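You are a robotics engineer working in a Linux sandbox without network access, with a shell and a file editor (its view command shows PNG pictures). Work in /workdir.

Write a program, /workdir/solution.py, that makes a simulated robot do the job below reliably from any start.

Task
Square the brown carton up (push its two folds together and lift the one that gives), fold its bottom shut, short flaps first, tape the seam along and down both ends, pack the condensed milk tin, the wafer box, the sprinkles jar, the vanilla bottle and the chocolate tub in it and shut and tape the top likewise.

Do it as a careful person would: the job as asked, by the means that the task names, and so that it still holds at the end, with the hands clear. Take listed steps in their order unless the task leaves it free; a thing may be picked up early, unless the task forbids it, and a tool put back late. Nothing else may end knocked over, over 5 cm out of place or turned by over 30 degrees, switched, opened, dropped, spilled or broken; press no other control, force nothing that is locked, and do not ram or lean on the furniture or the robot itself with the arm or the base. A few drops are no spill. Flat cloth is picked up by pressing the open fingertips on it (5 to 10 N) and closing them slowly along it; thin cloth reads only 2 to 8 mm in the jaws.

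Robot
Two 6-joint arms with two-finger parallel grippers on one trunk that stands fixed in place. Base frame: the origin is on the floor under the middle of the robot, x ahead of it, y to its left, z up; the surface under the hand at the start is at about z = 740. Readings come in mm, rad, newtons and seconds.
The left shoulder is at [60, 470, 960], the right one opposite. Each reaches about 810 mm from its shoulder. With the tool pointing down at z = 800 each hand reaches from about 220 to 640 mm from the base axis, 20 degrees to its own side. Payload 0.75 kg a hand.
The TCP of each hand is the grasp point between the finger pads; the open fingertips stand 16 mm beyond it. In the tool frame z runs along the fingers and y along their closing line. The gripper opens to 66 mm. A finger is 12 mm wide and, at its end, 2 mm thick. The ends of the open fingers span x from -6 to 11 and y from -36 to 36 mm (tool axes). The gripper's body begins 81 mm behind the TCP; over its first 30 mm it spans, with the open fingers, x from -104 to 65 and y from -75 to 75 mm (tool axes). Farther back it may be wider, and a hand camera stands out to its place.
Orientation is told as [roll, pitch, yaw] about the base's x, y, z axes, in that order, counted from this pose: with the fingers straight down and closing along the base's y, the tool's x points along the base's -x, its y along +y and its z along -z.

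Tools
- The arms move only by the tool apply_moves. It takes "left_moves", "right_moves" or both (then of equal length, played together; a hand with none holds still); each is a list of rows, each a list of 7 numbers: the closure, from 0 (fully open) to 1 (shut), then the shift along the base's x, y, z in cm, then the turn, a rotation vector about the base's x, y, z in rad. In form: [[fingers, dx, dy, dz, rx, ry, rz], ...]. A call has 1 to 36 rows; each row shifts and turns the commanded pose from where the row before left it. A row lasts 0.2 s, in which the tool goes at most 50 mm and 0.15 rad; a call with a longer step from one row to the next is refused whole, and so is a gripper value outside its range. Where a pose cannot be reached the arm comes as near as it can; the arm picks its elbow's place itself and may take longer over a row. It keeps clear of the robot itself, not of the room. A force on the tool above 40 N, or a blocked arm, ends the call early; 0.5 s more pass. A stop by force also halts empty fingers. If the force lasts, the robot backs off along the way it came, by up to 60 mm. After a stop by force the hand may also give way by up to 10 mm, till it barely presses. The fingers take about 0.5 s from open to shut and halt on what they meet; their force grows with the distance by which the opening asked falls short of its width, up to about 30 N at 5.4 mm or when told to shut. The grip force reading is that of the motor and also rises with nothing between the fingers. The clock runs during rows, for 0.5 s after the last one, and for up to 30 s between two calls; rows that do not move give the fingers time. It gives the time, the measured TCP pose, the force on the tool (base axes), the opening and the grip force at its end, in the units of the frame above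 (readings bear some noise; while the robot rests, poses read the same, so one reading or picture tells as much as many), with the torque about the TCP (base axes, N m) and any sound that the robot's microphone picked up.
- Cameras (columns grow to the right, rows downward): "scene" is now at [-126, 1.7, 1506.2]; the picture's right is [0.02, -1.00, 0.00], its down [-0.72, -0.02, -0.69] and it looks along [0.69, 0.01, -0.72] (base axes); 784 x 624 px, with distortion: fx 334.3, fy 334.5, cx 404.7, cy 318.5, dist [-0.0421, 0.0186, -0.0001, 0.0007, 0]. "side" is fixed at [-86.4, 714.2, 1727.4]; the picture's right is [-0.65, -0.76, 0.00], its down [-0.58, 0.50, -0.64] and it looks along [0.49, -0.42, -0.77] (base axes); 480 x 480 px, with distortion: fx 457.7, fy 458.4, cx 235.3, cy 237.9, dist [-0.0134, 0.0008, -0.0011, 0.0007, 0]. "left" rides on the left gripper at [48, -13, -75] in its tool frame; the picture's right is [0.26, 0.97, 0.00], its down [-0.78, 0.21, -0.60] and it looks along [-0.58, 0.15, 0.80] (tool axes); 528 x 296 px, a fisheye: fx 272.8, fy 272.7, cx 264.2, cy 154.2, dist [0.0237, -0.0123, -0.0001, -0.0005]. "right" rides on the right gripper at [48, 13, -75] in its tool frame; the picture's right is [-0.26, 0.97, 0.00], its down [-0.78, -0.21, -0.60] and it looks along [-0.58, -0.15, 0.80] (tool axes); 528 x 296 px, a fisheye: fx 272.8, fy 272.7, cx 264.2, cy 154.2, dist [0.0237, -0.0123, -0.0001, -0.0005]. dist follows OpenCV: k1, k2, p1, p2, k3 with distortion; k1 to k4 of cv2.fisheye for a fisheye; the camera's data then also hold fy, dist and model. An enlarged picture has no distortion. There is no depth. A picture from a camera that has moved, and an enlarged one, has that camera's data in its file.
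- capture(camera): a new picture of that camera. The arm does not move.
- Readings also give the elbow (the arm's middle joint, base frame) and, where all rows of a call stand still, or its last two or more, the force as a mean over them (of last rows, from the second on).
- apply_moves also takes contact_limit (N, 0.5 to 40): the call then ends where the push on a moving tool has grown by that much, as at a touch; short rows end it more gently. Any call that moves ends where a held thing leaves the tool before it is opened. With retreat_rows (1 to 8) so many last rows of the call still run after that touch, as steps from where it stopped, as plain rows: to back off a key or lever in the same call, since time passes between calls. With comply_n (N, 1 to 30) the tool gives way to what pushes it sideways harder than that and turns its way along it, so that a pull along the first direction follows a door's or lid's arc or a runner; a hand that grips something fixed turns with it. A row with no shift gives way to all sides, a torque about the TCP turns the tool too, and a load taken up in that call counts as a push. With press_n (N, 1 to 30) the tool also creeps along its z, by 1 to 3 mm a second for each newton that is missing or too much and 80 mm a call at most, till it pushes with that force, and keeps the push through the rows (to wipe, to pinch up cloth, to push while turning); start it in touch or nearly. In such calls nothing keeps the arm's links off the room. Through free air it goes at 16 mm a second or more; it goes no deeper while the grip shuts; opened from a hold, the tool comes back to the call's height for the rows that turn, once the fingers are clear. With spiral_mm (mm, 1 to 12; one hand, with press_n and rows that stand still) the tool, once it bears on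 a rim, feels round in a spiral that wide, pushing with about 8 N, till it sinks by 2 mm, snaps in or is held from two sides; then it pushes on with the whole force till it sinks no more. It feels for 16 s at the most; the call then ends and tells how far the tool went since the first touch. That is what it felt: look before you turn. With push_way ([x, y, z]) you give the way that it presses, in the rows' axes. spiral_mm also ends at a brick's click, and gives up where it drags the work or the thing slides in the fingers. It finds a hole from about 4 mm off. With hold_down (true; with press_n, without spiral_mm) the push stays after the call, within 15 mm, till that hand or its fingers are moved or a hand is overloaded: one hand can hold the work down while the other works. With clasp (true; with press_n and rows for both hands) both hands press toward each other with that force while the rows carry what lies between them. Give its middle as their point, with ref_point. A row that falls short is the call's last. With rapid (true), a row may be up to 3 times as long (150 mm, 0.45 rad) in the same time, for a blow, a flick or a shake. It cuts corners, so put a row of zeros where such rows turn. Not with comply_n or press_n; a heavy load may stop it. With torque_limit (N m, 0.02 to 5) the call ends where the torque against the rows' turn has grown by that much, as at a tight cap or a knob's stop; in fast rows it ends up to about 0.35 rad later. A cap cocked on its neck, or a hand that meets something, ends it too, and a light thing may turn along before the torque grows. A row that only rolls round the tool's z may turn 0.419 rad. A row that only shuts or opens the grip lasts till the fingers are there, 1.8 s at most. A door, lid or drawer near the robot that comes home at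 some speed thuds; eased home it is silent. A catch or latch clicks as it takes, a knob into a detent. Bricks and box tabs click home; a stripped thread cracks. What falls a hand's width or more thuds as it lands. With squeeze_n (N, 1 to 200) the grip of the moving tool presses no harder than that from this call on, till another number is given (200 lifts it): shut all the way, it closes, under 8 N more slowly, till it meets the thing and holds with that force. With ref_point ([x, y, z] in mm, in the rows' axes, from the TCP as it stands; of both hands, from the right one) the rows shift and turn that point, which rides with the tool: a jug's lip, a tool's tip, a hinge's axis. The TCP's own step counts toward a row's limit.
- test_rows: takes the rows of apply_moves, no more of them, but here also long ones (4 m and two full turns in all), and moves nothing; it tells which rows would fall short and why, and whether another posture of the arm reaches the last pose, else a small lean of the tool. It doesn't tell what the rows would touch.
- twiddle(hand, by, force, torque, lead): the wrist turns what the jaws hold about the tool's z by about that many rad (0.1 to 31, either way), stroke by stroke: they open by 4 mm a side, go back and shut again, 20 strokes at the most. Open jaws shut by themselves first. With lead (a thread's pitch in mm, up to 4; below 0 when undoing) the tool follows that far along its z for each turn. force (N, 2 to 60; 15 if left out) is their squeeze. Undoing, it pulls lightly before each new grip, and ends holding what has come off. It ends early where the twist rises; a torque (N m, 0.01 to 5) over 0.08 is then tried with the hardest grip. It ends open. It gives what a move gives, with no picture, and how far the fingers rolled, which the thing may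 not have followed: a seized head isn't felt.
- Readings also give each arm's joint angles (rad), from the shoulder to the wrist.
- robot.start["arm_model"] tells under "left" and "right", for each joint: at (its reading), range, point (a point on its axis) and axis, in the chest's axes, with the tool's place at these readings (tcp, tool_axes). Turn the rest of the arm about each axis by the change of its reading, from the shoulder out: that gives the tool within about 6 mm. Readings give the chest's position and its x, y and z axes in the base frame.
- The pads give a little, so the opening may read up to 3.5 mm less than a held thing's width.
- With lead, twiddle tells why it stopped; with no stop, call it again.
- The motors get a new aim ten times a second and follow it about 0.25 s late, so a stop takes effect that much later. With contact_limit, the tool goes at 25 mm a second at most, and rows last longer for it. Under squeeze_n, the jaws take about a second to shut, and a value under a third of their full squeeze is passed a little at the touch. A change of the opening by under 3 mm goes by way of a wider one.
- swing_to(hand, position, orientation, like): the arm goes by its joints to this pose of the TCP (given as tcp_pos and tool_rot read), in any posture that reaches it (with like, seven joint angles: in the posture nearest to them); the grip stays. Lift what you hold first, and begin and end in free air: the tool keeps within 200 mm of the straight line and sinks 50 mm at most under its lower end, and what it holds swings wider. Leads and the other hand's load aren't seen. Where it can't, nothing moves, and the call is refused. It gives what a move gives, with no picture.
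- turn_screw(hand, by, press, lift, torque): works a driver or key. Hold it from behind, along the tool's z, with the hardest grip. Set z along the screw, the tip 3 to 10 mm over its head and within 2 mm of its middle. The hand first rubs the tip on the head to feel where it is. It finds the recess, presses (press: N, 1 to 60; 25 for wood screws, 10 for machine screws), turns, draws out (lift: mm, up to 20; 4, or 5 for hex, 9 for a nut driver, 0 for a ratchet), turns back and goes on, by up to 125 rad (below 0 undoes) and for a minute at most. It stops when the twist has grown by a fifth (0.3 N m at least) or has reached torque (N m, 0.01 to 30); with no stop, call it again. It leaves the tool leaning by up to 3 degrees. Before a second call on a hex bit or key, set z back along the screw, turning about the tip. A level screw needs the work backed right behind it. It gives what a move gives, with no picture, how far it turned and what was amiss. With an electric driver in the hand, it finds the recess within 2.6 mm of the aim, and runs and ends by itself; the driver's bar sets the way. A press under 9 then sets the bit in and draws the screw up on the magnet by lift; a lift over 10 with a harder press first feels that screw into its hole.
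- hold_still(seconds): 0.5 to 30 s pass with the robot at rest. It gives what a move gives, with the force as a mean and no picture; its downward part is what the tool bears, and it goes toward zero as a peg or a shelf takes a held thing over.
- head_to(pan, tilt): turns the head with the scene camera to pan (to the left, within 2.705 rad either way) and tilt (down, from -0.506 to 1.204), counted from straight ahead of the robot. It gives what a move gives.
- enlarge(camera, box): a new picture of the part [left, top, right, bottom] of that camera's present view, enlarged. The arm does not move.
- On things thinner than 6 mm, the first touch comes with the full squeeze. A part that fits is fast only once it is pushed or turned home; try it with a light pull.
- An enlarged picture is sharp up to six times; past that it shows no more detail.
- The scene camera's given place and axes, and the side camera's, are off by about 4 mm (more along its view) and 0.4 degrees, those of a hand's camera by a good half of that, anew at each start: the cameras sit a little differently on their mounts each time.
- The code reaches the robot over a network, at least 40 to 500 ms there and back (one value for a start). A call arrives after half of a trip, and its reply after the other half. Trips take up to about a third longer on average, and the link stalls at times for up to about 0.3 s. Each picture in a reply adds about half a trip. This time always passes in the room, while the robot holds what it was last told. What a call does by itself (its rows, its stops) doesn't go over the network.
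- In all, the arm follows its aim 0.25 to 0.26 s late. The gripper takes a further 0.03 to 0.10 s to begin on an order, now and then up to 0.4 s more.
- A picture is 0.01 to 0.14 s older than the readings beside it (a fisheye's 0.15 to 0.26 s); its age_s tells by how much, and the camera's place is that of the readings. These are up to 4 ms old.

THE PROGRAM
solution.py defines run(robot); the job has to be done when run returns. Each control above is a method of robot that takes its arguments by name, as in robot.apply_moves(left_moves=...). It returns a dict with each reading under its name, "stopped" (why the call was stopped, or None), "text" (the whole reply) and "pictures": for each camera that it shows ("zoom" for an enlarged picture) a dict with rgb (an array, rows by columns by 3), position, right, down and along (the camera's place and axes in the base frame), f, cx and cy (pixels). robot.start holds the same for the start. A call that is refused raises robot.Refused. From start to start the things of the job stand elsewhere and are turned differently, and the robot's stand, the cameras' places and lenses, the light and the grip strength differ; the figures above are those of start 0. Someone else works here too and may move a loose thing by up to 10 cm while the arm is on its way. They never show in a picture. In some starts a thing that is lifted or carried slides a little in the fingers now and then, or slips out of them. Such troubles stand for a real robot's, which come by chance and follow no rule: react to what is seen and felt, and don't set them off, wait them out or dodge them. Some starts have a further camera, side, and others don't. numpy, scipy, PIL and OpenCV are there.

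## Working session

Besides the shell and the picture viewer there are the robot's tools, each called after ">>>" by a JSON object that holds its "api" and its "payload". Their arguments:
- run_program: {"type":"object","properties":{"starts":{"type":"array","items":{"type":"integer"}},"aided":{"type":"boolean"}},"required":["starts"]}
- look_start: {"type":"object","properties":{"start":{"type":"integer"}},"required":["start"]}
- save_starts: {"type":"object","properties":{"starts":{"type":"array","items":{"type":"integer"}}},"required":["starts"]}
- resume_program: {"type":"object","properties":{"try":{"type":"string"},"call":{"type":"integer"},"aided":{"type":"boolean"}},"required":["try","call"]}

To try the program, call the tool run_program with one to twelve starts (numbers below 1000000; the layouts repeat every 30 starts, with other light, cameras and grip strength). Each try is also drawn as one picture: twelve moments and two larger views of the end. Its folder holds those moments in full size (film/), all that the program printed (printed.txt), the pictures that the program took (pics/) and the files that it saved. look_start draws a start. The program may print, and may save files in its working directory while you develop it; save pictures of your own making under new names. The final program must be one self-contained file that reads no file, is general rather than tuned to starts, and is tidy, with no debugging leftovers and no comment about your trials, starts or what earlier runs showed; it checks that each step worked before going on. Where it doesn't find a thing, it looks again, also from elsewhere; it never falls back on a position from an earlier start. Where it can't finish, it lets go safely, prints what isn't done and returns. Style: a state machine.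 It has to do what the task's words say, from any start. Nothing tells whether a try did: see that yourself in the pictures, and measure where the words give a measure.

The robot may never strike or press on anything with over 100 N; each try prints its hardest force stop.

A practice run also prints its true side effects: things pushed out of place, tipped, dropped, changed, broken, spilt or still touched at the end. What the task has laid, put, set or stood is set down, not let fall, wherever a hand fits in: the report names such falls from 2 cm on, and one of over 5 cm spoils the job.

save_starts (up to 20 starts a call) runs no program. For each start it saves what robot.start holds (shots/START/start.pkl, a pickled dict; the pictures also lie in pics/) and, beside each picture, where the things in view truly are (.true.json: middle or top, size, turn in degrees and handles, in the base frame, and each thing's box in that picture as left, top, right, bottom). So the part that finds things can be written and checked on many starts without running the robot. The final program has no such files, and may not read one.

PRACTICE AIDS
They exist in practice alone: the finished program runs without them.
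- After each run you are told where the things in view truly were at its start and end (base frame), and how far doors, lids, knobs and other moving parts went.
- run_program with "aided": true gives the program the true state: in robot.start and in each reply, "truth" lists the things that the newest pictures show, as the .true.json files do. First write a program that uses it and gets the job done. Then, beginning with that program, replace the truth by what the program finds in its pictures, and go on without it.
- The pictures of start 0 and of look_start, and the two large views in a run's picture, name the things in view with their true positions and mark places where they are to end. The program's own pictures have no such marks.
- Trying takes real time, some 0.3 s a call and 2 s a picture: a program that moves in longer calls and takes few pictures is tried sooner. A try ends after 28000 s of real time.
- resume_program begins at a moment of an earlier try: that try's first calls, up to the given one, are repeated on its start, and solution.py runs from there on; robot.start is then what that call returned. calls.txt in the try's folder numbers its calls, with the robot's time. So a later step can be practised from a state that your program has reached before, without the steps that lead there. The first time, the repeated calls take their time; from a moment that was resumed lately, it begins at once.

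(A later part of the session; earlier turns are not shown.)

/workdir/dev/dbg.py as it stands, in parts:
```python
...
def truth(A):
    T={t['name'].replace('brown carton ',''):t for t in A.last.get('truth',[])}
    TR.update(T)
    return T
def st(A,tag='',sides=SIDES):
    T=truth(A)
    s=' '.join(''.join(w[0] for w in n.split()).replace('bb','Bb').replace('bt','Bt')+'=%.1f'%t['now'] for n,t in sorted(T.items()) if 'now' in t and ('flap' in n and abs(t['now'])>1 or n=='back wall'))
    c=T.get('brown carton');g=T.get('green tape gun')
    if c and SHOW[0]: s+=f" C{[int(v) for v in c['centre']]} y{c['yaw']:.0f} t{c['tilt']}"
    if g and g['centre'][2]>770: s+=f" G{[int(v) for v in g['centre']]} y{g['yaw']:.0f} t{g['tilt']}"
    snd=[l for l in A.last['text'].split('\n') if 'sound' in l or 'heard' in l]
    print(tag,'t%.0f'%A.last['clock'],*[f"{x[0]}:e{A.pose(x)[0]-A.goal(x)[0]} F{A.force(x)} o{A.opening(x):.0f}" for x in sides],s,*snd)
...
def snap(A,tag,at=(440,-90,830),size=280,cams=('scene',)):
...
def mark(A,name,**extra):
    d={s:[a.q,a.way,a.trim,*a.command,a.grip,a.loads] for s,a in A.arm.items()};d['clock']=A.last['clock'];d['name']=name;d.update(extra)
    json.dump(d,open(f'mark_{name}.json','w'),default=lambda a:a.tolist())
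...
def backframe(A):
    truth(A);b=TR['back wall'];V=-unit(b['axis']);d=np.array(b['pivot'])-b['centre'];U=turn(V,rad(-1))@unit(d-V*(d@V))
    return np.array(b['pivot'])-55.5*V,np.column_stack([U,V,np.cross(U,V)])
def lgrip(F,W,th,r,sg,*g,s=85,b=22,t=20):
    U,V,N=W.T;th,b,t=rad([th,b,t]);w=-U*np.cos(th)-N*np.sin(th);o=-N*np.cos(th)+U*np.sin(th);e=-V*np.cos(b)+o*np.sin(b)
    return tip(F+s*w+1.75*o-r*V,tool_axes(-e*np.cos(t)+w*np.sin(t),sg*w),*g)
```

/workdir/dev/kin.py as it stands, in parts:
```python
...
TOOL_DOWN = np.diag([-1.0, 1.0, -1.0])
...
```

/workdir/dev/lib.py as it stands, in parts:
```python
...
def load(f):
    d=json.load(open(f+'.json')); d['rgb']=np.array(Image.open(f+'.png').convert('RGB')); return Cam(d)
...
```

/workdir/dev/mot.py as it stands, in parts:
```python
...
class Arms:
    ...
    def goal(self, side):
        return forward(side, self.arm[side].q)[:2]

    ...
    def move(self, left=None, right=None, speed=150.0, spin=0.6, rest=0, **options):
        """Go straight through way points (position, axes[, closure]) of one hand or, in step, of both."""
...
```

```bash
cd /workdir; cat dev/lib.py dev/e6.py dev/e5.py dev/reg.py dev/c2.py; cat runs/022_start0/printed.txt | grep -v '^ *$'; cat runs/022_start0/calls.txt | tail -22; python3 -c "
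import json
for t in json.load(open('shots/0/pics/000_scene.true.json')): print(t)
"
```

```text
import os
for _f in ['kin','arm','mot','reg','dbg']:
    exec(open(f'/workdir/dev/{_f}.py').read())
import pickle,json,glob,sys
from PIL import Image
np.set_printoptions(precision=2,suppress=True,linewidth=200)
def load(f):
    d=json.load(open(f+'.json')); d['rgb']=np.array(Image.open(f+'.png').convert('RGB')); return Cam(d)
def show(side,poses,**k):
    r,q=ease(side,poses,**k)
    if q is None: return 'none'
    P=np.degrees(trace(side,poses,q)).round().astype(int)
    return f'{r:.0f} '+' '.join(f'{a}..{b}' for a,b in zip(P.min(0),P.max(0)))
def exp(A):
    A.arm['right'].loads=[(HOLD.T@([-125,45,0]-GRIP),-3.7*Z)]
    A.swing('right',*gunpose([540,-100,860],use(-X,20)),like=A.joints('right'))
    for k,(x,y,z,psi) in enumerate([(530,-22,752,20),(540,-110,745,55),(520,-190,742,0),(340,-100,735,40)]):
        Rg=use(-X,psi)
        A.move(right=[gunpose([x,y,810],Rg),gunpose([x,y,780],Rg)]);gst(A,'near')
        A.move(right=gunpose([x,y,z],Rg),speed=20,rest=5);gst(A,f'press')
        A.move(right=gunpose([x-60,y,z],Rg),speed=20);gst(A,f'pull')
        A.move(right=gunpose([x-70,y,800],Rg),speed=40);gst(A,f'up')
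        snap(A,f'up{k}',(x-40,y,770),90,('side',))
    print(A.last['text'][:200])
def exp(A):
    Rg=turn(Z,rad(7));G=np.array([445,-399,769.])-Rg@[-141.5,50.5,0]
    A.swing('right',*gunpose(G+120*Z,Rg))
    A.move(right=gunpose(G+25*Z,Rg,.2));A.settle('right')
    A.move(right=gunpose(G,Rg),speed=40);gst(A,'down')
    A.move(right=(None,None,1),rest=3);gst(A,'grip')
    A.arm['right'].loads=[(HOLD.T@([-125,45,0]-GRIP),-3.7*Z)]
    A.move(right=gunpose(G+120*Z,Rg),speed=60);gst(A,f'lift')
    A.move(right=gunpose(G+[0,150,250],Rg))
    A.move(right=gunpose([560,-150,850],use(-X,30)));gst(A,'use');print(A.joints('right'))
    A.move(right=gunpose([560,-150,780],use(-X,30)));gst(A,'near')
    snap(A,'use',(500,-150,830),150,('scene','right'))
    for z in(770,765,760,755):
        A.move(right=gunpose([560,-150,z],use(-X,30)));gst(A,f'z{z}')
    snap(A,'touch',(540,-150,760),100,('scene','side'))
    for x in(550,530,500,470):
        A.move(right=gunpose([x,-150,756],use(-X,30)),speed=30);gst(A,f'x{x}')
    snap(A,'pulled',(520,-150,760),100,('scene','side'))
    print(A.last['text'][-300:])


from scipy.optimize import least_squares
import copy
TABLE = 740.0
MAP_X, MAP_Y = np.arange(200.0, 900.0), np.arange(-640.0, 460.0)


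def moved(cam, step, about=None):
    """The camera after a small rigid motion (shift, rotation vector) about a point."""
    out = copy.copy(cam)
    about = cam.pos if about is None else about
    R = Rot.from_rotvec(step[3:]).as_matrix()
    out.pos, out.R = about + R @ (cam.pos - about) + step[:3], R @ cam.R
    return out


def sample(cam, P, image=None):
    image = cam.rgb if image is None else image
    uv = cam.project(P).astype(np.float32)
    h, w = image.shape[:2]
    seen = (uv[..., 0] > 0) & (uv[..., 0] < w - 1) & (uv[..., 1] > 0) & (uv[..., 1] < h - 1) & ((P - cam.pos) @ cam.R[:, 2] > 10)
    uv[~seen] = 0
    return cv2.remap(image, uv[..., 0], uv[..., 1], cv2.INTER_LINEAR), seen


def grain(rgb):
    g = np.log(rgb.astype(np.float32)[..., 1:].mean(-1) + 8)
    d = cv2.GaussianBlur(g, (0, 0), 1.3) - cv2.GaussianBlur(g, (0, 0), 6)
    return d / np.sqrt(cv2.GaussianBlur(d * d, (0, 0), 8) + 0.008**2)


def plan_view(cam, P):
    blur = 0.4 * cam.f[0] / max(np.linalg.norm(cam.on_level(np.array(cam.rgb.shape[1::-1]) / 2.0, TABLE) - cam.pos), 100)
    return sample(cam, P, cv2.GaussianBlur(cam.rgb, (0, 0), max(blur, 0.3)))


class TableMap:
    def __init__(self, cams, height=None):
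        x, y = np.meshgrid(MAP_X, MAP_Y)
        self.P = np.stack([x, y, np.full_like(x, TABLE) if height is None else height(x, y)], -1)
        total, count = np.zeros(x.shape, np.float32), np.zeros(x.shape, np.float32)
        self.rgb = np.zeros(x.shape + (3,), np.uint8)
        for cam in cams:
            rgb, seen = plan_view(cam, self.P)
            self.rgb[seen] = rgb[seen]
            inner = cv2.erode(seen.astype(np.uint8), np.ones((31, 31), np.uint8))
            total += grain(rgb) * inner
            count += inner
        self.grain, self.seen = total / np.maximum(count, 1), count > 0

    def matches(self, cam, reach, half):
        rgb, seen = plan_view(cam, self.P)
        d = self.P - cam.pos
        seen &= self.seen & (rgb.max(-1) > 55) & (np.hypot(d[..., 0], d[..., 1]) < -2.2 * d[..., 2])
        ok = cv2.erode(seen.astype(np.uint8), np.ones((2 * half + 9,) * 2, np.uint8))
        g, out = grain(rgb), []
        m = half + reach
        for i in range(m, g.shape[0] - m - 1, 16):
            for j in range(m, g.shape[1] - m - 1, 16):
                if ok[i, j]:
                    s = cv2.matchTemplate(self.grain[i - m:i + m + 1, j - m:j + m + 1], g[i - half:i + half + 1, j - half:j + half + 1], cv2.TM_CCOEFF_NORMED)
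                    a, b = np.unravel_index(s.argmax(), s.shape)
                    if s[a, b] > 0.55 and 0 < a < 2 * reach and 0 < b < 2 * reach:
                        H = np.array([[s[a, b - 1] + s[a, b + 1] - 2 * s[a, b], 0], [0, s[a - 1, b] + s[a + 1, b] - 2 * s[a, b]]])
                        H[0, 1] = H[1, 0] = (s[a + 1, b + 1] + s[a - 1, b - 1] - s[a + 1, b - 1] - s[a - 1, b + 1]) / 4
                        if np.linalg.eigvalsh(H)[1] < -0.008:
                            sub = -np.linalg.solve(H, [(s[a, b + 1] - s[a, b - 1]) / 2, (s[a + 1, b] - s[a - 1, b]) / 2])
                            out.append([self.P[i, j], self.P[i + a - reach, j + b - reach] + [*np.clip(sub, -1, 1), 0]])
        return np.array(out).reshape(-1, 2, 3)

    def locate(self, cam):
        for reach, half, tol in ((45, 22, 3.0), (8, 18, 1.2)):
            m = self.matches(cam, reach, half)
            if len(m) < 12:
                return None
            _, keep = cv2.findHomography(m[:, 0, :2], m[:, 1, :2], cv2.RANSAC, tol)
            m = m[keep.ravel() > 0]
            if len(m) < 12:
                return None
            uv = cam.project(m[:, 0])
            fit = least_squares(lambda s: np.r_[(moved(cam, s).on_level(uv, m[:, 1, 2]) - m[:, 1])[:, :2].ravel(), s[:3] / 20, s[3:] / 0.1], np.zeros(6), loss='soft_l1', f_scale=0.5, x_scale=[1, 1, 1, .005, .005, .005])
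            cam = moved(cam, fit.x)
        cam.support, cam.rms, cam.pairs = len(m), np.sqrt(np.mean(fit.fun**2)), (uv, m[:, 1])
        return cam
from lib import *
if not os.path.exists('c2.pkl'):
    data=pickle.load(open(glob.glob('/workdir/runs/005*/cal.pkl')[0],'rb'))
    def height(x,y):
        a=np.radians(-94.4);u=(x-493)*np.cos(a)+(y+44)*np.sin(a);v=-(x-493)*np.sin(a)+(y+44)*np.cos(a)
        return np.where((u>-100)&(u<250)&(abs(v)<130),np.minimum(752.5,747+(u+100)*.035),740.)
    sc=[Cam(d['pic']) for d in data if d['cam']=='scene']
    M=TableMap(sc,height)
    V=[]
    for d in data:
        if d['cam']=='scene':continue
        c0=Cam(d['pic']);c=M.locate(c0);c0.rgb=None;c.rgb=None
        V.append(dict(side=d['cam'],q=d['q'],qc=d['qc'],c0=c0,c=c))
    sc[0].rgb=None
    pickle.dump((V,sc[0]),open('c2.pkl','wb'))
V,S=pickle.load(open('c2.pkl','rb'))
def levers(side,q):
    # gravity torque-like terms per joint
    def pe(q):
        p,R,w,e=forward(side,q)
        return (0.9*(w+R[:,2]*90-R[:,0]*10)[2]+0.9*((w+e)/2)[2]+0.8*(e[2]*.7))*9.81e-3
    return -np.array([(pe(q+np.eye(6)[i]*1e-4)-pe(q))/1e-4 for i in range(6)])
for v in V:
    v['tau']=levers(v['side'],v['q'])
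    v['fk']=forward(v['side'],v['q'])[:2]
def pred(v,x):
    k=6+12*(v['side']=='right')
    p0,R0=v['fk']
    dq=x[k:k+6]+x[30:36]*v['tau']+x[36:42]*np.tanh(v['tau']/.1)*[0,0,0,1,1,1]+x[42:48]*np.tanh((v['q']-v['qc'])/.003)*[1,0,0,1,1,1]
    p,R=forward(v['side'],v['q']+dq)[:2]
    c=copy.copy(v['c0'])
    c.pos=p+R@(R0.T@(c.pos-p0)+x[k+6:k+9]);c.R=R@Rot.from_rotvec(x[k+9:k+12]).as_matrix()@R0.T@c.R
    return c
def run(sig):
    def res(y):
        x=y*sig;out=[y]
        S2=moved(S,x[:6])
        for v in V:
            uv,P=v['c'].pairs;uv=uv[::4];P=P[::4]
            P2=S2.on_level(S.project(P),P[:,2])
            out.append((pred(v,x).on_level(uv,P[:,2])-P2)[:,:2].ravel()/1.0)
        return np.concatenate(out)
    f=least_squares(res,np.zeros(48),loss='soft_l1',max_nfev=12)
    x=f.x*sig
    print('rms',np.sqrt(np.mean(f.fun[48:]**2)),'scene',x[:3],np.degrees(x[3:6]))
    for k in(6,18):print(np.degrees(x[k:k+6]),x[k+6:k+9],np.degrees(x[k+9:k+12]))
    print(np.degrees(x[30:]).reshape(3,6))
    return x
base=[4,4,4,.007,.007,.007]+([.04]*6+[2,2,2,.004,.004,.004])*2
run(np.array(base+[1e-9]*18))
run(np.array(base+[.01]*6+[1e-9]*12))
run(np.array(base+[.01]*18))
[ 227.7 -110.3  998.8] [-10.   -0.3   0.3  -0.   -7.   -7.2   0.4  -7.2   7. ]
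go left 18 [ 69.   5. 105. -78.  17. -15.]
pinch t74 l:e[-0.7 -3.  -4.2] F[-1.   5.8 -0.7] o3 r:e[ 0.8 -0.1  2. ] F[ 0.2 -1.7  1.3] o3 Bbf=-47.5 bw=178.0 rbf=-5.3 C[475, -154, 950] y-179 t32
th30 t76 l:e[-2.2 -3.   0.4] F[-1.1  6.3  0.1] o2 r:e[-1.   1.8  1.7] F[1.  3.  0.1] o3 Bbf=-39.4 bw=153.4 rbf=-8.5 C[453, -100, 899] y-179 t43
th60 t79 l:e[ 1.1 -2.2  2. ] F[-2.6  6.3  0.3] o2 r:e[-1.3  1.7  1. ] F[-0.1  2.5 -1. ] o2 Bbf=-38.2 bw=121.6 rbf=-2.5 C[395, -58, 859] y179 t44
th90 t81 l:e[ 3.  -1.5  1.6] F[-3.2  7.1 -0.2] o2 r:e[-2.   2.3  1. ] F[-0.9  3.1 -0.8] o2 Bbf=-38.8 bw=91.8 rbf=-1.9 C[319, -43, 847] y179 t43
th120 t84 l:e[20.1  1.7 -3.7] F[10.4 -9.5 -0.5] o4 r:e[-0.5  4.1  1.1] F[ 2.9  5.2 -0.8] o3 Bbf=-38.5 bw=74.8 rtf=1.6 C[277, -44, 855] y-178 t45
th105 t86 l:e[ 3.9 -3.1 -0.6] F[  5.9 -11.1   2.7] o2 Bbf=-38.6 bw=76.2 rbf=-1.5 rtf=1.5 C[284, -46, 851] y-180 t43
th90 t88 l:e[ 1.6 -0.2  0.5] F[  5.5 -10.6   0.9] o2 Bbf=-38.1 bw=89.6 rbf=-1.5 rtf=1.5 C[318, -40, 847] y179 t44
opened t91 l:e[ 2.3 -0.9 -0. ] F[ 1.9 -3.9  2.1] o66 Bbf=-38.3 bw=108.6 rbf=-1.7 rtf=1.4 C[368, -50, 849] y180 t43
th75 t93 l:e[0.2 0.  0.5] F[ 4.1 -9.5  1. ] o66 Bbf=-38.3 bw=111.8 rbf=-1.5 rtf=1.4 C[376, -53, 851] y180 t43
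th60 t94 l:e[ 1.1 -0.6  0.2] F[ 4.2 -9.9  0.5] o66 Bbf=-38.3 bw=111.8 rbf=-1.5 rtf=1.4 C[376, -53, 851] y180 t43
30 62.1 s hold_still
31 63.0 s apply_moves
32 63.9 s swing_to
33 64.8 s swing_to
34 65.7 s apply_moves
35 70.5 s apply_moves
36 74.0 s apply_moves
37 74.1 s capture
38 74.4 s enlarge
39 76.1 s apply_moves
40 78.7 s apply_moves
41 81.2 s apply_moves
42 83.6 s apply_moves
43 83.8 s enlarge
44 84.0 s capture
45 84.2 s enlarge
46 86.2 s apply_moves
47 87.8 s apply_moves
48 91.0 s apply_moves
49 92.6 s apply_moves
50 94.3 s apply_moves
51 94.4 s enlarge
time_s
things
```

View /workdir/start0/pics/000_scene.png

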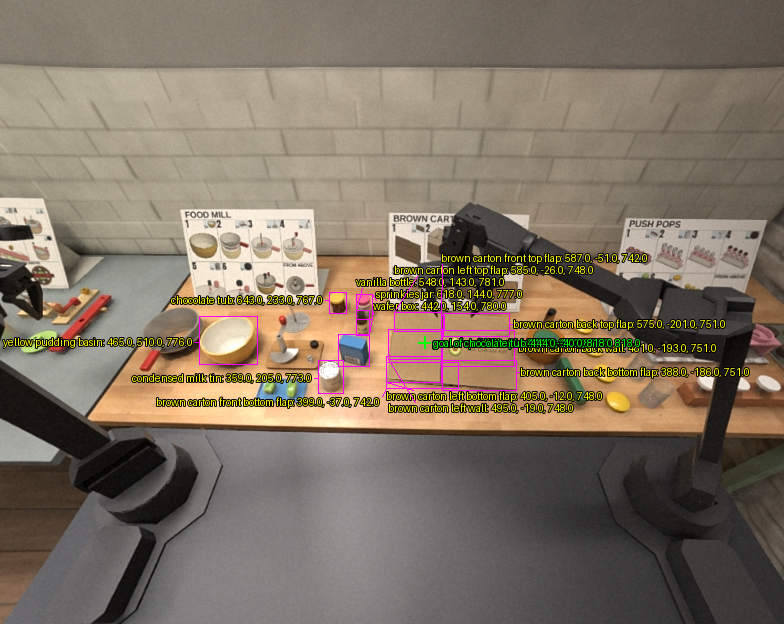

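View /workdir/v/a.jpg

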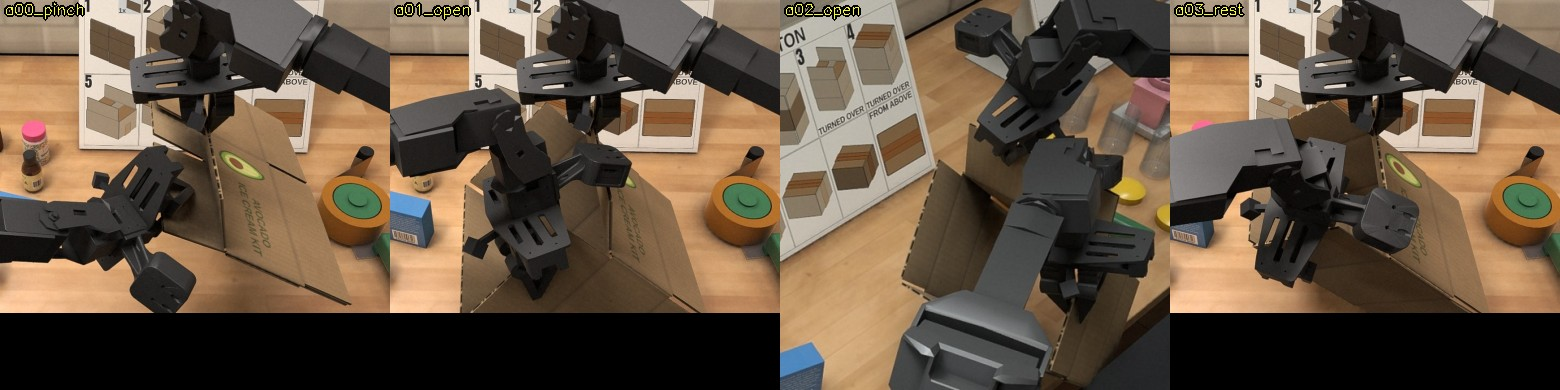

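```bash
cd /workdir; python3 -c "
import json
d=json.load(open('shots/0/pics/000_scene.true.json'))
for t in d['things']:
    if 'carton' in t['name'] or 'gun' in t['name'] or 'tub' in t['name'] or 'goal' in t['name'] or 'tape' in t['name']: print(t)
    else: print(t['name'],t.get('centre'),t.get('size'))
"; ls runs/022_start0; cat runs/022_start0/mark_open.json | cut -c1-200
```

```text
{'name': 'brown carton', 'centre': [493.0, -44.0, 742.0], 'size': [200.0, 111.0, 4.0], 'yaw': -94.0, 'tilt': 0, 'foot_top_z': [740.0, 743.0]}
condensed milk tin [359.0, 205.0, 773.0] [54.0, 54.0, 66.0]
{'name': 'brown carton inside', 'top': [444.0, -40.0, 818.0], 'size': [188.0, 138.0], 'yaw': -94.0}
wafer box [442.0, 154.0, 780.0] [70.0, 36.0, 80.0]
sprinkles jar [618.0, 144.0, 777.0] [44.0, 44.0, 75.0]
vanilla bottle [548.0, 143.0, 781.0] [34.0, 34.0, 82.0]
{'name': 'chocolate tub', 'centre': [643.0, 233.0, 767.0], 'size': [47.0, 47.0, 54.0], 'yaw': 63.0, 'tilt': 0, 'foot_top_z': [740.0, 794.0], 'box': [329, 292, 346, 313]}
{'name': 'brown carton left bottom flap', 'centre': [405.0, -12.0, 748.0], 'handles': [[374.0, -33.0, 749.0]], 'moves': 'turns', 'axis': [-0.08, -1.0, 0.03], 'pivot': [443.0, -15.0, 748.0], 'now': 0.0, 'shut_open': [90.0, 0.0], 'box': [386, 356, 441, 382]}
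{'name': 'brown carton front bottom flap', 'centre': [399.0, -37.0, 742.0], 'handles': [[372.0, -2.0, 742.0]], 'moves': 'turns', 'axis': [0.08, 1.0, 0.0], 'pivot': [438.0, -40.0, 742.0], 'now': 0.0, 'shut_open': [90.0, 0.0], 'box': [386, 362, 458, 388]}
{'name': 'brown carton back bottom flap', 'centre': [388.0, -186.0, 751.0], 'handles': [[356.0, -216.0, 751.0]], 'moves': 'turns', 'axis': [-0.08, -1.0, 0.0], 'pivot': [426.0, -189.0, 751.0], 'now': 0.0, 'shut_open': [90.0, 0.0], 'box': [442, 360, 516, 390]}
{'name': 'brown carton left wall', 'centre': [495.0, -19.0, 748.0], 'moves': 'turns', 'axis': [-1.0, 0.08, 0.0], 'pivot': [489.0, -94.0, 749.0], 'now': 2.0, 'shut_open': [90.0, 0.0], 'box': [388, 329, 442, 359]}
{'name': 'brown carton back wall', 'centre': [481.0, -193.0, 751.0], 'moves': 'turns', 'axis': [-1.0, 0.08, 0.0], 'pivot': [473.0, -293.0, 749.0], 'now': 178.0, 'shut_open': [90.0, 0.0], 'box': [441, 330, 514, 366]}
{'name': 'brown carton left top flap', 'centre': [585.0, -26.0, 748.0], 'handles': [[614.0, -28.0, 748.0]], 'moves': 'turns', 'axis': [0.08, 1.0, -0.03], 'pivot': [547.0, -23.0, 748.0], 'now': 0.0, 'shut_open': [90.0, 0.0], 'box': [394, 312, 441, 331]}
{'name': 'brown carton front top flap', 'centre': [587.0, -51.0, 742.0], 'handles': [[616.0, -54.0, 742.0]], 'moves': 'turns', 'axis': [-0.08, -1.0, 0.0], 'pivot': [548.0, -48.0, 742.0], 'now': 0.0, 'shut_open': [90.0, 0.0], 'box': [441, 315, 444, 330]}
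{'name': 'brown carton back top flap', 'centre': [575.0, -201.0, 751.0], 'handles': [[605.0, -203.0, 751.0]], 'moves': 'turns', 'axis': [0.08, 1.0, 0.0], 'pivot': [537.0, -198.0, 751.0], 'now': 0.0, 'shut_open': [90.0, 0.0], 'box': [443, 313, 509, 336]}
yellow pudding basin [465.0, 510.0, 776.0] [144.0, 144.0, 72.0]
a00_pinch.jpg
a01_open.jpg
a02_open.jpg
a03_rest.jpg
calls.txt
film
film.png
log.pkl
mark_open.json
pics
printed.txt
solution.py
{"left": [[1.1767647213015542, 0.5178145655128242, 1.1305775731687686, 0.39846945708432707, 1.4260617803380955, -0.023926163025250514], [-1.0, 1.0, -0.35149078046681126, 1.0, 1.0, 1.0], [0.0, 0.0, 0.0
```

View /workdir/v/layouts.jpg

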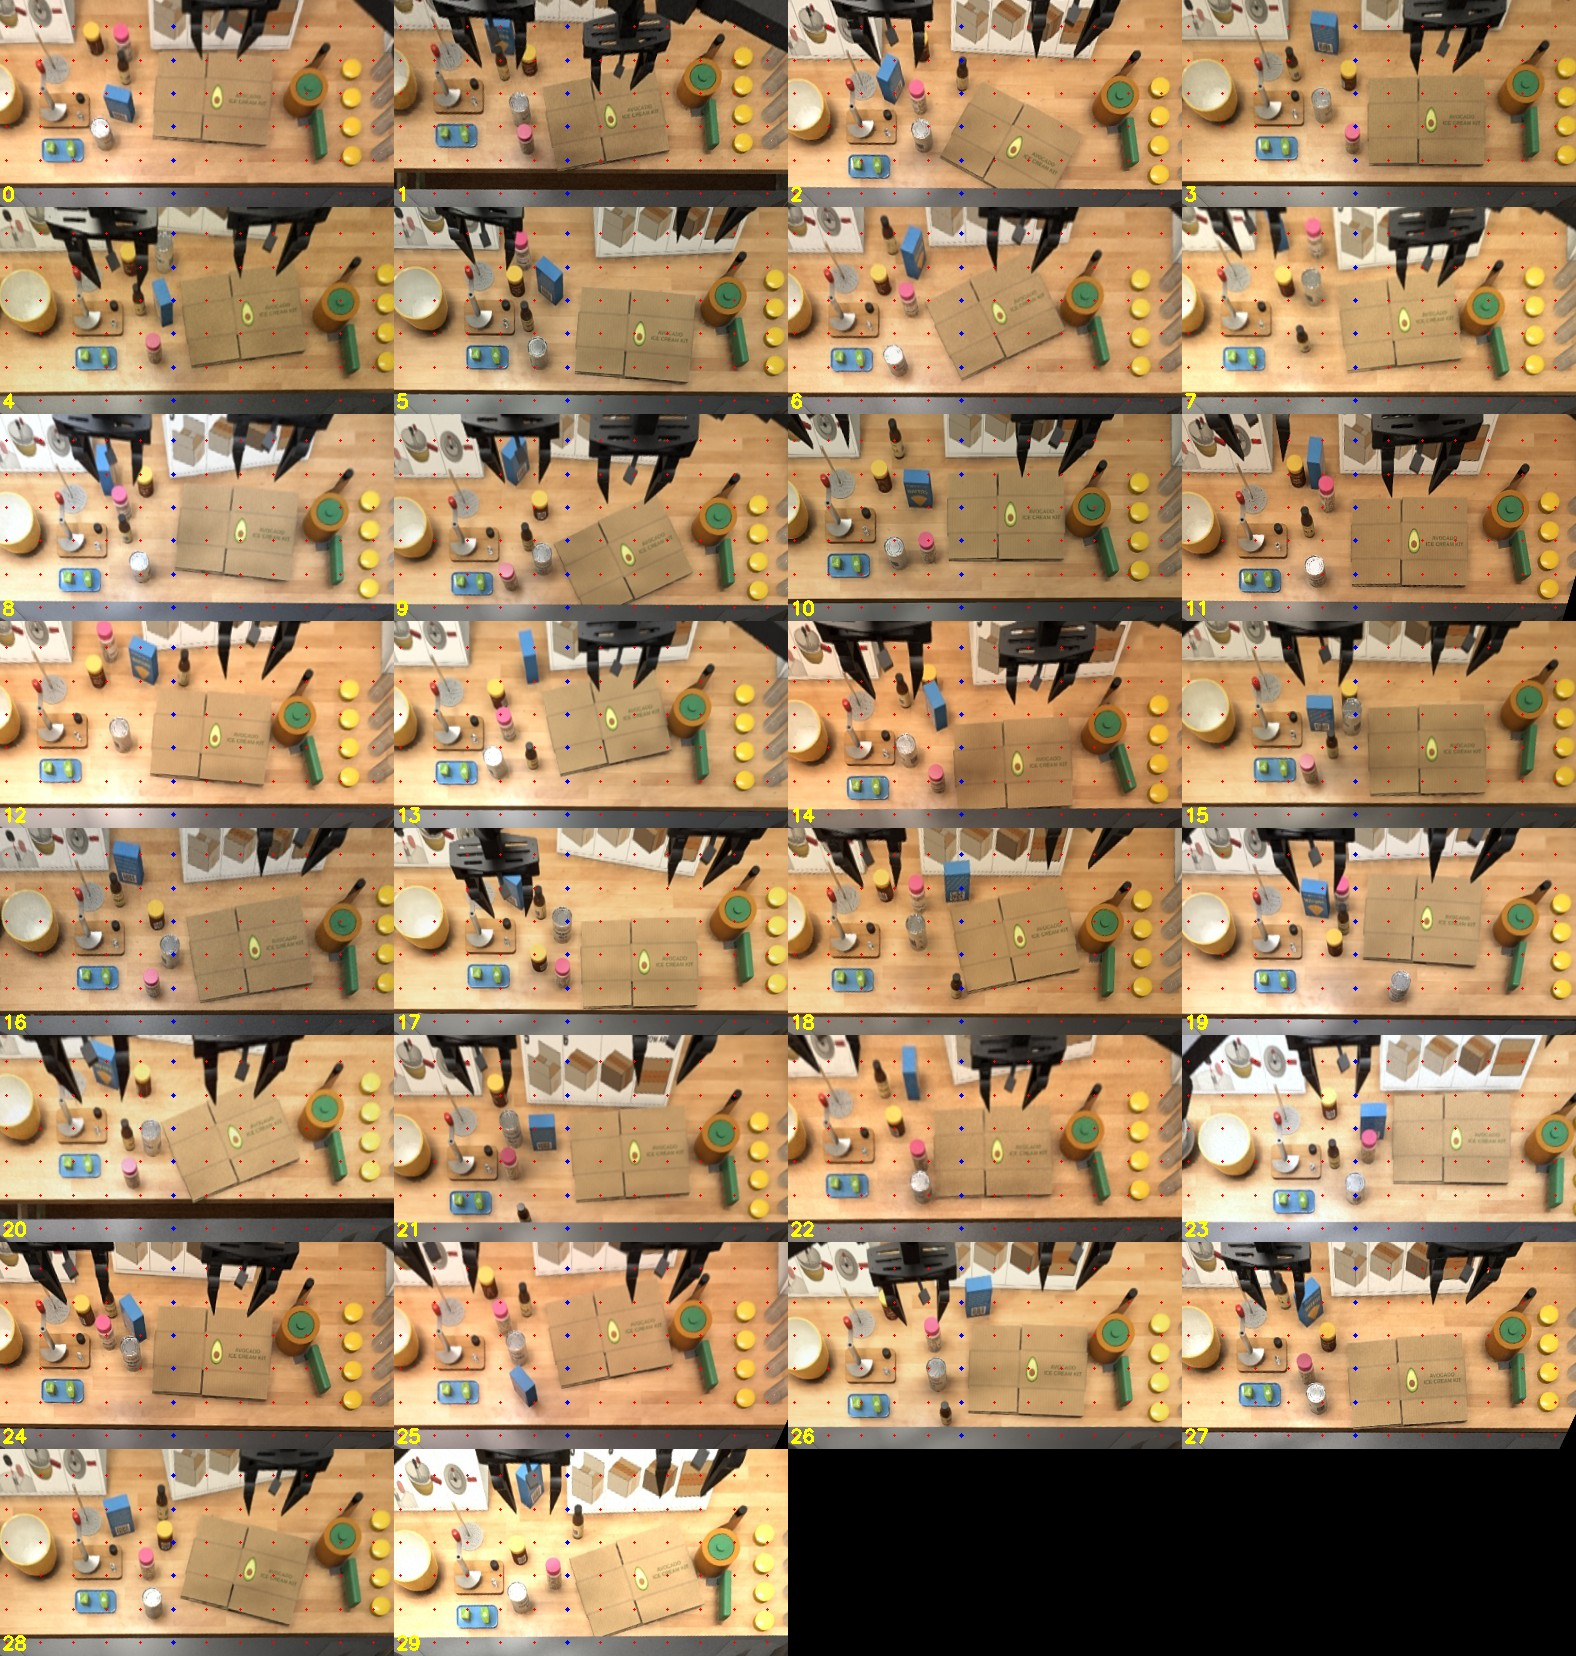

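```bash
cd /workdir; for r in 006 007 008 009 010; do echo == $r; grep -v '^ *$' runs/${r}_*/printed.txt | cut -c1-200 | sed 's/\[ */[/g; s/  */ /g' | head -30; done; cat dev/e3.py dev/e4.py; sed -n '/^def exp/,$p' runs/006_start0/solution.py
```

```text
== 006
== 007
above t7 l:e[-0.6 -1.8 3.2] F[1.9 -1.6 1.7] o66 r:e[-0.5 -0.1 2.6] F[-1. 0.4 3.8] o66 Bbf=0 Btf=0 bw=178 fbf=0 ftf=0 lbf=0 ltf=0 lw=2 C[493, -44, 742] y-94 t0
settled t10 l:e[-1.1 0.8 -4. ] F[4.4 -3.1 0.7] o66 r:e[1.2 0.5 0.7] F[-0.6 1.1 7.8] o66 Bbf=0 Btf=0 bw=178 fbf=0 ftf=0 lbf=0 ltf=0 lw=2 C[493, -44, 742] y-94 t0
z6 t11 l:e[-0.2 0.3 0.1] F[-0.6 -0.4 2.6] o66 r:e[1.2 2.7 2.9] F[-2.6 2. 9. ] o66 Bbf=0 Btf=0 bw=178 fbf=0 ftf=0 lbf=0 ltf=0 lw=2 C[493, -44, 742] y-94 t0
z3 t12 l:e[0.3 1.2 0.4] F[-3.4 2.3 4. ] o66 r:e[-0.2 3.2 1.3] F[-3.6 1.1 9.7] o66 Bbf=0 Btf=0 bw=178 fbf=0 ftf=0 lbf=0 ltf=0 lw=2 C[493, -44, 742] y-94 t0 G[442, -400, 772] y4 t9
z0 t13 l:e[1.4 1. 3.4] F[-4.4 3.4 7.6] o66 r:e[-0.2 3.2 1.3] F[-4.9 0.9 8.8] o66 Bbf=0 Btf=0 bw=178 fbf=0 ftf=0 lbf=0 ltf=0 lw=2 C[493, -44, 742] y-94 t0 G[442, -400, 772] y4 t9
in5 t15 l:e[3. 2.8 1.7] F[-9.5 8.2 3.7] o66 r:e[2.7 2. -1. ] F[-6.5 -0.2 4.8] o66 Bbf=0 Btf=0 bw=178 fbf=0 lbf=0 ltf=0 lw=2 rw=2 C[493, -44, 742] y-94 t0 G[442, -399, 772] y3 t9
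in8 t16 l:e[5. 4.1 2.2] F[-9.7 9. 3.6] o66 r:e[3.2 -0.9 -1. ] F[-4.3 -3.8 6.9] o66 Bbf=0 Btf=0 bw=178 fbf=0 lbf=0 ltf=0 lw=2 rw=2 C[493, -44, 742] y-94 t0
in11 t17 l:e[5.4 4.1 2.4] F[-9.7 9.2 2.9] o66 r:e[3.7 -4.3 -0.7] F[-7. -6.5 9.5] o66 Bbf=0 Btf=0 bw=178 fbf=0 lbf=0 ltf=0 lw=2 rw=2 C[493, -44, 742] y-94 t0
th5 t18 l:e[5.2 4.6 2.3] F[-9.2 8.3 4.3] o66 r:e[1.2 0.4 -2.9] F[6. 1.5 -3.9] o66 Bbf=0 bw=178 fbf=0 ftf=0 lbf=0 ltf=0 lw=2 rw=2 C[494, -39, 742] y-95 t0
th10 t19 l:e[4.9 3.3 2.9] F[-7.5 7.2 3.3] o66 r:e[1.3 -0.2 -3.4] F[6.4 1.5 -3.1] o66 Bbf=0 bw=178 fbf=0 ftf=0 lbf=0 ltf=0 lw=2 rw=2 C[494, -40, 742] y-95 t0
th15 t20 l:e[4.8 3. 3. ] F[-7.5 6.7 2.4] o66 r:e[0.7 0. -4.2] F[5.2 1.5 -4.7] o66 Bbf=0 bw=178 fbf=0 ftf=0 lbf=0 ltf=0 lw=2 rw=2 C[494, -40, 742] y-95 t0
th20 t21 l:e[4.9 2.9 2.4] F[-7.4 5.8 3.7] o66 r:e[1. -0.1 -3.3] F[5. 1.9 -3.9] o66 Bbf=0 bw=178 fbf=0 ftf=0 lbf=0 ltf=0 lw=2 rbf=0 C[494, -40, 742] y-95 t0
th30 t23 l:e[4.9 2.9 2.4] F[-5.8 5.5 3.4] o66 r:e[-0. 0.2 -3.9] F[2.2 0.4 -4.3] o66 Bbf=0 bw=178 fbf=0 ftf=0 lbf=0 ltf=0 lw=2 rbf=0 C[494, -40, 742] y-95 t0
th40 t24 l:e[5.2 2.7 2.7] F[-5.1 4.6 3.6] o66 r:e[1.5 -0.9 -4.3] F[-0.1 -0.4 -3.8] o66 Bbf=0 Btf=0 bw=178 fbf=0 ftf=0 lbf=0 ltf=0 lw=2 rbf=0 C[494, -41, 742] y-95 t0
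th50 t25 l:e[5.2 2.7 2.7] F[-4.2 4.5 3.5] o66 r:e[0.7 -0.9 -3.9] F[0.2 0.3 -4. ] o66 Bbf=0 Btf=0 bw=178 fbf=0 ftf=0 lbf=0 ltf=0 lw=2 rbf=0 C[494, -41, 742] y-95 t0
th60 t27 l:e[5.3 2.6 2.2] F[-4.9 4.2 4.8] o66 r:e[1.2 1.2 -1.5] F[-5.4 -2.5 0.2] o66 Bbf=0 Btf=0 bw=178 fbf=0 ftf=0 lbf=0 ltf=0 lw=2 rbf=0 C[494, -41, 742] y-95 t0
th70 t28 l:e[4.7 2.3 2.1] F[-4.7 4.4 5.3] o66 r:e[1.5 -0.4 -1.8] F[-5.6 -2. 2.1] o66 Bbf=0 Btf=0 bw=178 fbf=0 ftf=0 lbf=0 ltf=0 lw=2 rbf=0 C[494, -41, 742] y-95 t0
th80 t30 l:e[4.7 2.3 2.1] F[-3.8 4. 4.5] o66 r:e[0.6 -0.8 -2.6] F[-5.1 -1.7 1.6] o66 Bbf=0 Btf=0 bw=178 fbf=0 ftf=0 lbf=0 ltf=0 lw=2 rbf=0 C[494, -41, 742] y-95 t0
th90 t31 l:e[4.7 2.3 2.1] F[-3.6 4.1 4.1] o66 r:e[1.2 -1.6 -2.5] F[-5. -2. 2.1] o66 Bbf=0 Btf=0 bw=178 fbf=0 ftf=0 lbf=0 ltf=0 lw=2 rbf=0 C[494, -41, 742] y-95 t0
th100 t32 l:e[5.2 1.9 2.8] F[-2.6 2.5 5.1] o66 r:e[-0.3 -0.6 -2.2] F[-5. -2.5 1.7] o66 Bbf=0 Btf=0 bw=178 fbf=0 ftf=0 lbf=0 ltf=0 lw=2 rbf=0 C[494, -41, 742] y-95 t0
th110 t33 l:e[5.2 1.9 2.8] F[-2.7 3.2 4.7] o66 r:e[0.1 -0.8 -2.4] F[-4.8 -3.2 2.3] o66 Bbf=0 Btf=0 bw=178 fbf=0 ftf=0 lbf=0 ltf=0 lw=2 rbf=0 C[494, -41, 742] y-95 t0
th120 t34 l:e[5.2 1.9 2.8] F[-3. 4.4 4.4] o66 r:e[-0.9 -0.1 -3.1] F[-4.1 -2.8 1.4] o66 Bbf=0 Btf=0 bw=178 fbf=0 ftf=0 lbf=0 ltf=0 lw=2 rbf=0 C[494, -41, 742] y-95 t0
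off t38 l:e[5.2 1.9 2.8] F[-2.3 4. 5.3] o66 r:e[0.1 0.5 -4. ] F[6.5 1.1 -2.6] o66 Bbf=0 Btf=0 bw=178 fbf=0 ftf=0 lbf=0 ltf=0 lw=2 rbf=0 C[494, -41, 742] y-95 t0
wait t41 l:e[5.5 1.6 2.8] F[-1.7 3.8 5.4] o66 r:e[-0.6 -0.4 -4.1] F[4.7 2.5 -3.1] o66 Bbf=0 Btf=0 bw=178 fbf=0 ftf=0 lbf=0 ltf=0 lw=2 rbf=0 C[494, -41, 742] y-95 t0
wait t45 l:e[5.5 1.6 2.8] F[-1.3 2.6 5.7] o66 r:e[-0.7 -0.4 -3.5] F[4.6 1.1 -2.3] o66 Bbf=0 Btf=0 bw=178 fbf=0 ftf=0 lbf=0 ltf=0 lw=2 rbf=0 C[494, -41, 742] y-95 t0
wait t49 l:e[5.2 1.8 2.7] F[-1.4 3. 5.8] o66 r:e[-1.6 -0.3 -3. ] F[2.9 0.8 -2.4] o66 Bbf=0 Btf=0 bw=178 fbf=0 ftf=0 lbf=0 ltf=0 lw=2 rbf=0 C[494, -41, 742] y-95 t0
== 008
press t5 r:e[1.4 -0.1 7.2] F[-1.8 -2. 12. ] o66 bw=178 lw=2 C[494, -43, 742] y-94 t0
drag t8 r:e[4.2 0.6 7.4] F[6.7 4. 1.3] o66 bw=178 lw=2 C[422, -49, 742] y-99 t0
up t9 r:e[0.8 1.9 2. ] F[-0.2 0.2 -3.5] o66 bw=178 lw=2 C[422, -49, 742] y-99 t0
above t15 l:e[-1.6 -2. -1.7] F[1.8 -2.1 1.6] o66 r:e[-2.2 -2.7 -2.5] F[-1.1 -1.4 2.3] o66 bw=178 lw=2 C[422, -49, 742] y-99 t0
down t16 l:e[-1.7 -2. -0.1] F[0.2 -1.5 6. ] o66 r:e[-1. -2.2 -0.4] F[-9.5 -7.4 19. ] o65 bw=178 lw=2 C[422, -49, 742] y-99 t0
in10 t17 l:e[0.4 -0.4 1.1] F[-7.6 7.7 2.8] o66 r:e[4.7 -4.9 -0.2] F[-6.4 -10.9 16.2] o66 bw=178 lw=2 C[421, -49, 742] y-99 t0
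in15 t18 l:e[1.9 1.3 0. ] F[-7.2 9.5 2.7] o66 r:e[4.8 -6.2 -0.2] F[-6.5 -11.1 10.4] o66 bw=178 lw=2 C[421, -52, 742] y-99 t0
th5 t19 r:e[4. -5.3 -3.5] F[3.4 -7.7 -5.1] o66 bw=178 lw=2 C[422, -46, 743] y-99 t1
th10 t20 r:e[0.9 -5.3 -3.3] F[4. -4. -4.7] o66 bw=178 lw=2 C[421, -46, 747] y-99 t3
th20 t22 r:e[0.9 -8.7 -4.3] F[2.9 -9.5 -2.8] o66 bw=178 lw=2 C[421, -46, 753] y-99 t6
th30 t23 r:e[1.8 -15.9 -6.2] F[-1. -20.3 -1.2] o66 bw=178 lw=2 C[423, -43, 758] y-99 t9
th40 t24 r:e[5.9 -20.1 -4.5] F[-5.4 -30.9 3.3] o66 bw=178 lw=2 C[428, -36, 764] y-99 t13
STOP stopped in row 3 (right hand): the force on the tool passed its limit at 41 N (the readings are from after the stop); the commanded pose is now the measured one
th50 t26 r:e[0. 0. 0.] F[2. -0.5 -0.5] o66 bw=178 lw=2 C[434, -28, 769] y-99 t16
th60 t28 r:e[14.4 -21.1 4.5] F[-6.7 -28.4 10.6] o66 bw=178 lw=2 C[446, -5, 773] y-100 t19
STOP stopped in row 3 (right hand): the force on the tool passed its limit at 40 N (the readings are from after the stop); the commanded pose is now the measured one
th70 t30 r:e[0. 0. 0.] F[3.2 -0.3 -1.8] o66 bw=178 lw=2 C[453, 5, 773] y-100 t18
th80 t32 r:e[18.3 -21.2 8.4] F[-7.2 -29.1 10.5] o66 bw=178 lw=2 rw=2 C[465, 31, 776] y-102 t20
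STOP stopped in row 3 (right hand): the force on the tool passed its limit at 40 N (the readings are from after the stop); the commanded pose is now the measured one
th90 t33 r:e[0. 0. 0.] F[2.3 -0.3 -2.6] o66 bw=178 lw=2 rw=2 C[472, 40, 773] y-102 t18
th100 t36 r:e[23.8 -20.5 10.8] F[-5.5 -28.2 10.2] o66 bw=178 lw=2 rw=2 C[484, 65, 775] y-104 t20
STOP stopped in row 3 (right hand): the force on the tool passed its limit at 40 N (the readings are from after the stop); the commanded pose is now the measured one
th110 t37 r:e[0. 0. 0.] F[1. -0.4 -0.6] o66 bw=178 lw=2 rw=2 C[490, 74, 774] y-103 t19
th120 t39 r:e[27.4 -23.3 9.9] F[-5.3 -27.9 8.7] o66 bw=178 lw=2 rw=2 C[499, 97, 772] y-105 t18
off t42 lw=2 C[481, 72, 742] y-108 t0
wait t46 lw=2 C[481, 71, 742] y-108 t0
wait t50 lw=2 C[481, 71, 742] y-108 t0
== 009
above t6 l:e[-1.2 -3. 4.2] F[-5.1 7.3 5.6] o46 r:e[-1.7 -0.9 -1.5] F[1.4 1.3 2.5] o0 bw=178 lw=2 C[494, -46, 742] y-94 t0
press t8 l:e[3.2 -9. 25.5] F[-11.4 16.5 23. ] o45 r:e[-0.2 -2.6 2.6] F[-6.7 -9.5 14.1] o0 bw=178 lw=2 C[497, -49, 742] y-93 t0
u45 t10 l:e[9. -4.8 27.1] F[-9.5 19. 23.1] o45 r:e[0.6 -3.5 2. ] F[-4. -7.6 12.2] o0 bw=178 lw=2 C[497, -49, 742] y-93 t0
== 010
above t6 l:e[-1.5 -1.2 0.6] F[0.5 -2.5 1.9] o66 r:e[-1.6 -1.9 -1. ] F[-0.8 0.1 1.9] o0 bw=178 lw=2 C[493, -44, 742] y-94 t0
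press t8 l:e[-1.9 1. -4. ] F[-4. 10. 1.8] o66 r:e[-2.5 -1.6 1.2] F[-4.3 -3. 9.8] o0 bw=178 lw=2 C[493, -43, 745] y-94 t2
v-134 t10 l:e[-0.3 -0.4 -0.7] F[-4. 10.8 2.8] o66 r:e[-1.4 -1.3 1.6] F[-5.8 -3.3 11.4] o0 bw=178 lw=2 C[493, -43, 745] y-94 t2
v-129 t11 l:e[-1. -0.5 -0.4] F[-4.7 11.7 2.3] o66 r:e[-1.4 -1.3 1.6] F[-5.1 -2.8 11.3] o0 bw=178 lw=2 C[493, -43, 745] y-94 t2
v-126 t12 l:e[-1.7 -1.2 -1.1] F[-5.4 10.4 0.2] o66 r:e[-1.4 -1. 1.7] F[-4.8 -2.6 11.1] o0 bw=178 lw=2 C[494, -43, 745] y-94 t2
v-123 t14 l:e[-1.8 0.8 -5.4] F[-1.1 -0.4 -5.8] o66 r:e[-0. -1.5 1.8] F[-1.7 -1.3 9.9] o0 Bbf=-4 bw=178 lw=2 C[497, -43, 745] y-95 t2
v-115 t15 l:e[-6.3 0.1 -9.6] F[-5.4 7.3 -6.4] o66 r:e[0.8 -1.3 1.9] F[-0.7 -1.3 12.2] o0 Bbf=-11 bw=177 lw=2 C[499, -44, 746] y-95 t2
v-100 t18 l:e[-11.6 -0.1 -13. ] F[-9.6 12.5 -2.9] o66 r:e[2. -2.2 2. ] F[1. -1.8 14.7] o0 Bbf=-19 bw=177 lw=3 C[509, -46, 750] y-97 t4
v-80 t20 l:e[-9.3 -1.5 -10.1] F[-12.8 18.7 0.3] o66 r:e[5.1 -4. 3.3] F[3. -3. 10.5] o0 Bbf=-29 bw=177 lw=3 C[530, -55, 753] y-102 t4
back t22 l:e[0.1 -2.7 4.1] F[4.6 -10.4 -3.4] o66 r:e[4. -3. 1.9] F[2.2 -1.7 9.4] o0 Bbf=-10 bw=178 lw=2 C[526, -52, 745] y-101 t2
wait t26 Bbf=-10 bw=178 lw=2 C[526, -52, 745] y-101 t2
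import json,pickle,time
np.set_printoptions(precision=2,suppress=True,linewidth=200)
def run(robot):
    A=Arms(robot)
    data=[]
    rng=np.random.default_rng(int(robot.start['right_tcp_pos'][0]*10))
    A.move(left=([350,400,1060],TOOL_DOWN),right=([350,-400,1060],TOOL_DOWN),speed=240)
    def pick(side,sg,small):
        p0,R0=A.aim[side]
        while True:
            if small:
                p=p0+rng.normal(0,small,3);R=Rot.from_rotvec(rng.normal(0,small/300,3)).as_matrix()@R0
            else:
                p=np.array([rng.uniform(300,620),sg*rng.uniform(150,500),rng.uniform(930,1100)])
                R=tool_axes([rng.uniform(-.3,.9),-sg*rng.uniform(-.4,1.2),-1],[-1,0,0])@turn(Z,rng.uniform(-1,1))
            if p[2]<910 or sg*p[1]<130 or p[0]>650 or p[0]<280: continue
            ok=True
            for t in(.25,.5,.75,1):
                qs=postures(side,p0+(p-p0)*t,Rot.from_rotvec(rotvec(R@R0.T)*t).as_matrix()@R0)
                if not qs or (qs[0]<LOW+.1).any() or (qs[0]>HIGH-.1).any() or qs[0][2]<.5 or qs[0][4]<.3: ok=False
            if ok:return p,R
    for i in range(80):
        small=[0,30,10,4][i%4]
        A.move(left=pick('left',1,small),right=pick('right',-1,small),speed=[200,100,50,20][i%4])
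        d={s:(A.joints(s),postures(s,*A.aim[s])[0],A.force(s),A.last[s+'_moment'],postures(s,*A.read(s))[0]) for s in SIDES}
        A.last=robot.hold_still(seconds=1.)
        data.append((d,{s:A.joints(s) for s in SIDES}))
    pickle.dump(data,open('fr.pkl','wb'))
def exp(A):
    O,U,V=frame(A)
    P=lambda u,v,z:O+u*U+v*V+z*Z
    d=unit(V+.6*U)
    RL=tool_axes(lean(d,38),np.cross(d,Z))
    RR=tool_axes(lean(-U,15),-V)
    A.swing('right',*tip(P(215,-20,130),RR))
    A.swing('left',*low(P(72,-142,150),RL)[:2])
    A.move(left=low(P(72,-142,25),RL),right=tip(P(215,-20,25),RR,1));st(A,'above')
    A.move(left=low(P(72,-142,6),RL),right=tip(P(215,-20,6),RR),speed=30,rest=1);st(A,'press')
    snap(A,'press',P(70,-100,10),90,('scene','left'))
    for v,z in((-134,6),(-129,6),(-126,10),(-123,18),(-115,32),(-100,50),(-80,60)):
        A.move(left=low(P(72,v,z),RL),speed=20);st(A,f'v{v}')
        if v in(-129,-115,-80):snap(A,f'v{v}',P(70,-100,10),90,('scene','left'))
        if np.linalg.norm(A.force('left'))>25:break
    A.move(left=low(P(72,-130,20),RL),speed=50);st(A,f'back')
    A.last=A.robot.hold_still(seconds=3);st(A,'wait',[])
```

```bash
cd /workdir
cat > dev/e10.py <<'E'
def exp(A):
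    A.move(right=(None,None));F,W=backframe(A)
    L=lambda th,r,*g,**k:lgrip(F,W,th,r,1,*g,s=90,t=35,b=0)
    A.last=A.robot.hold_still(seconds=5)
    A.move(left=[L(105,30),L(90,30),L(82,30)]);A.move(left=(None,None,0),rest=3);st(A,'opened')
    A.move(left=L(82,120));st(A,'free')
    A.move(left=(A.goal('left')[0]+[0,200,30],None))
    p,R=A.goal('right');hold=W.T@(p-F),W.T@R
    W0=np.column_stack([-X,-Z,-Y]);G=lambda z,*g:(np.array([290,-215,z])+W0@hold[0],W0@hold[1],*g)
    A.move(right=[G(1000),G(945)],rest=2);st(A,'upright',['right']);print(*backframe(A))
    A.move(right=G(926),speed=30);st(A,'down',['right'])
    A.move(right=G(926,.6),rest=3);p,R=A.goal('right');A.move(right=(p-90*R[:,2],R));st(A,'stands',['right'])
    A.move(right=([330,-420,1100],TOOL_DOWN));st(A,'stands',['right'])
    for k,v in truth(A).items():
        if 'wall' in k or 'carton' in k or 'inside' in k:print({a:b for a,b in v.items() if a not in('box','moves','shut_open')})
    snap(A,'stand',(400,-140,880),250,('scene','side'));mark(A,'stand')
E
dev/mk e10.py 22 open
```

```text
/workdir/runs/022_start0 ['42', '83.6', 's', 'apply_moves'] 83.6
```

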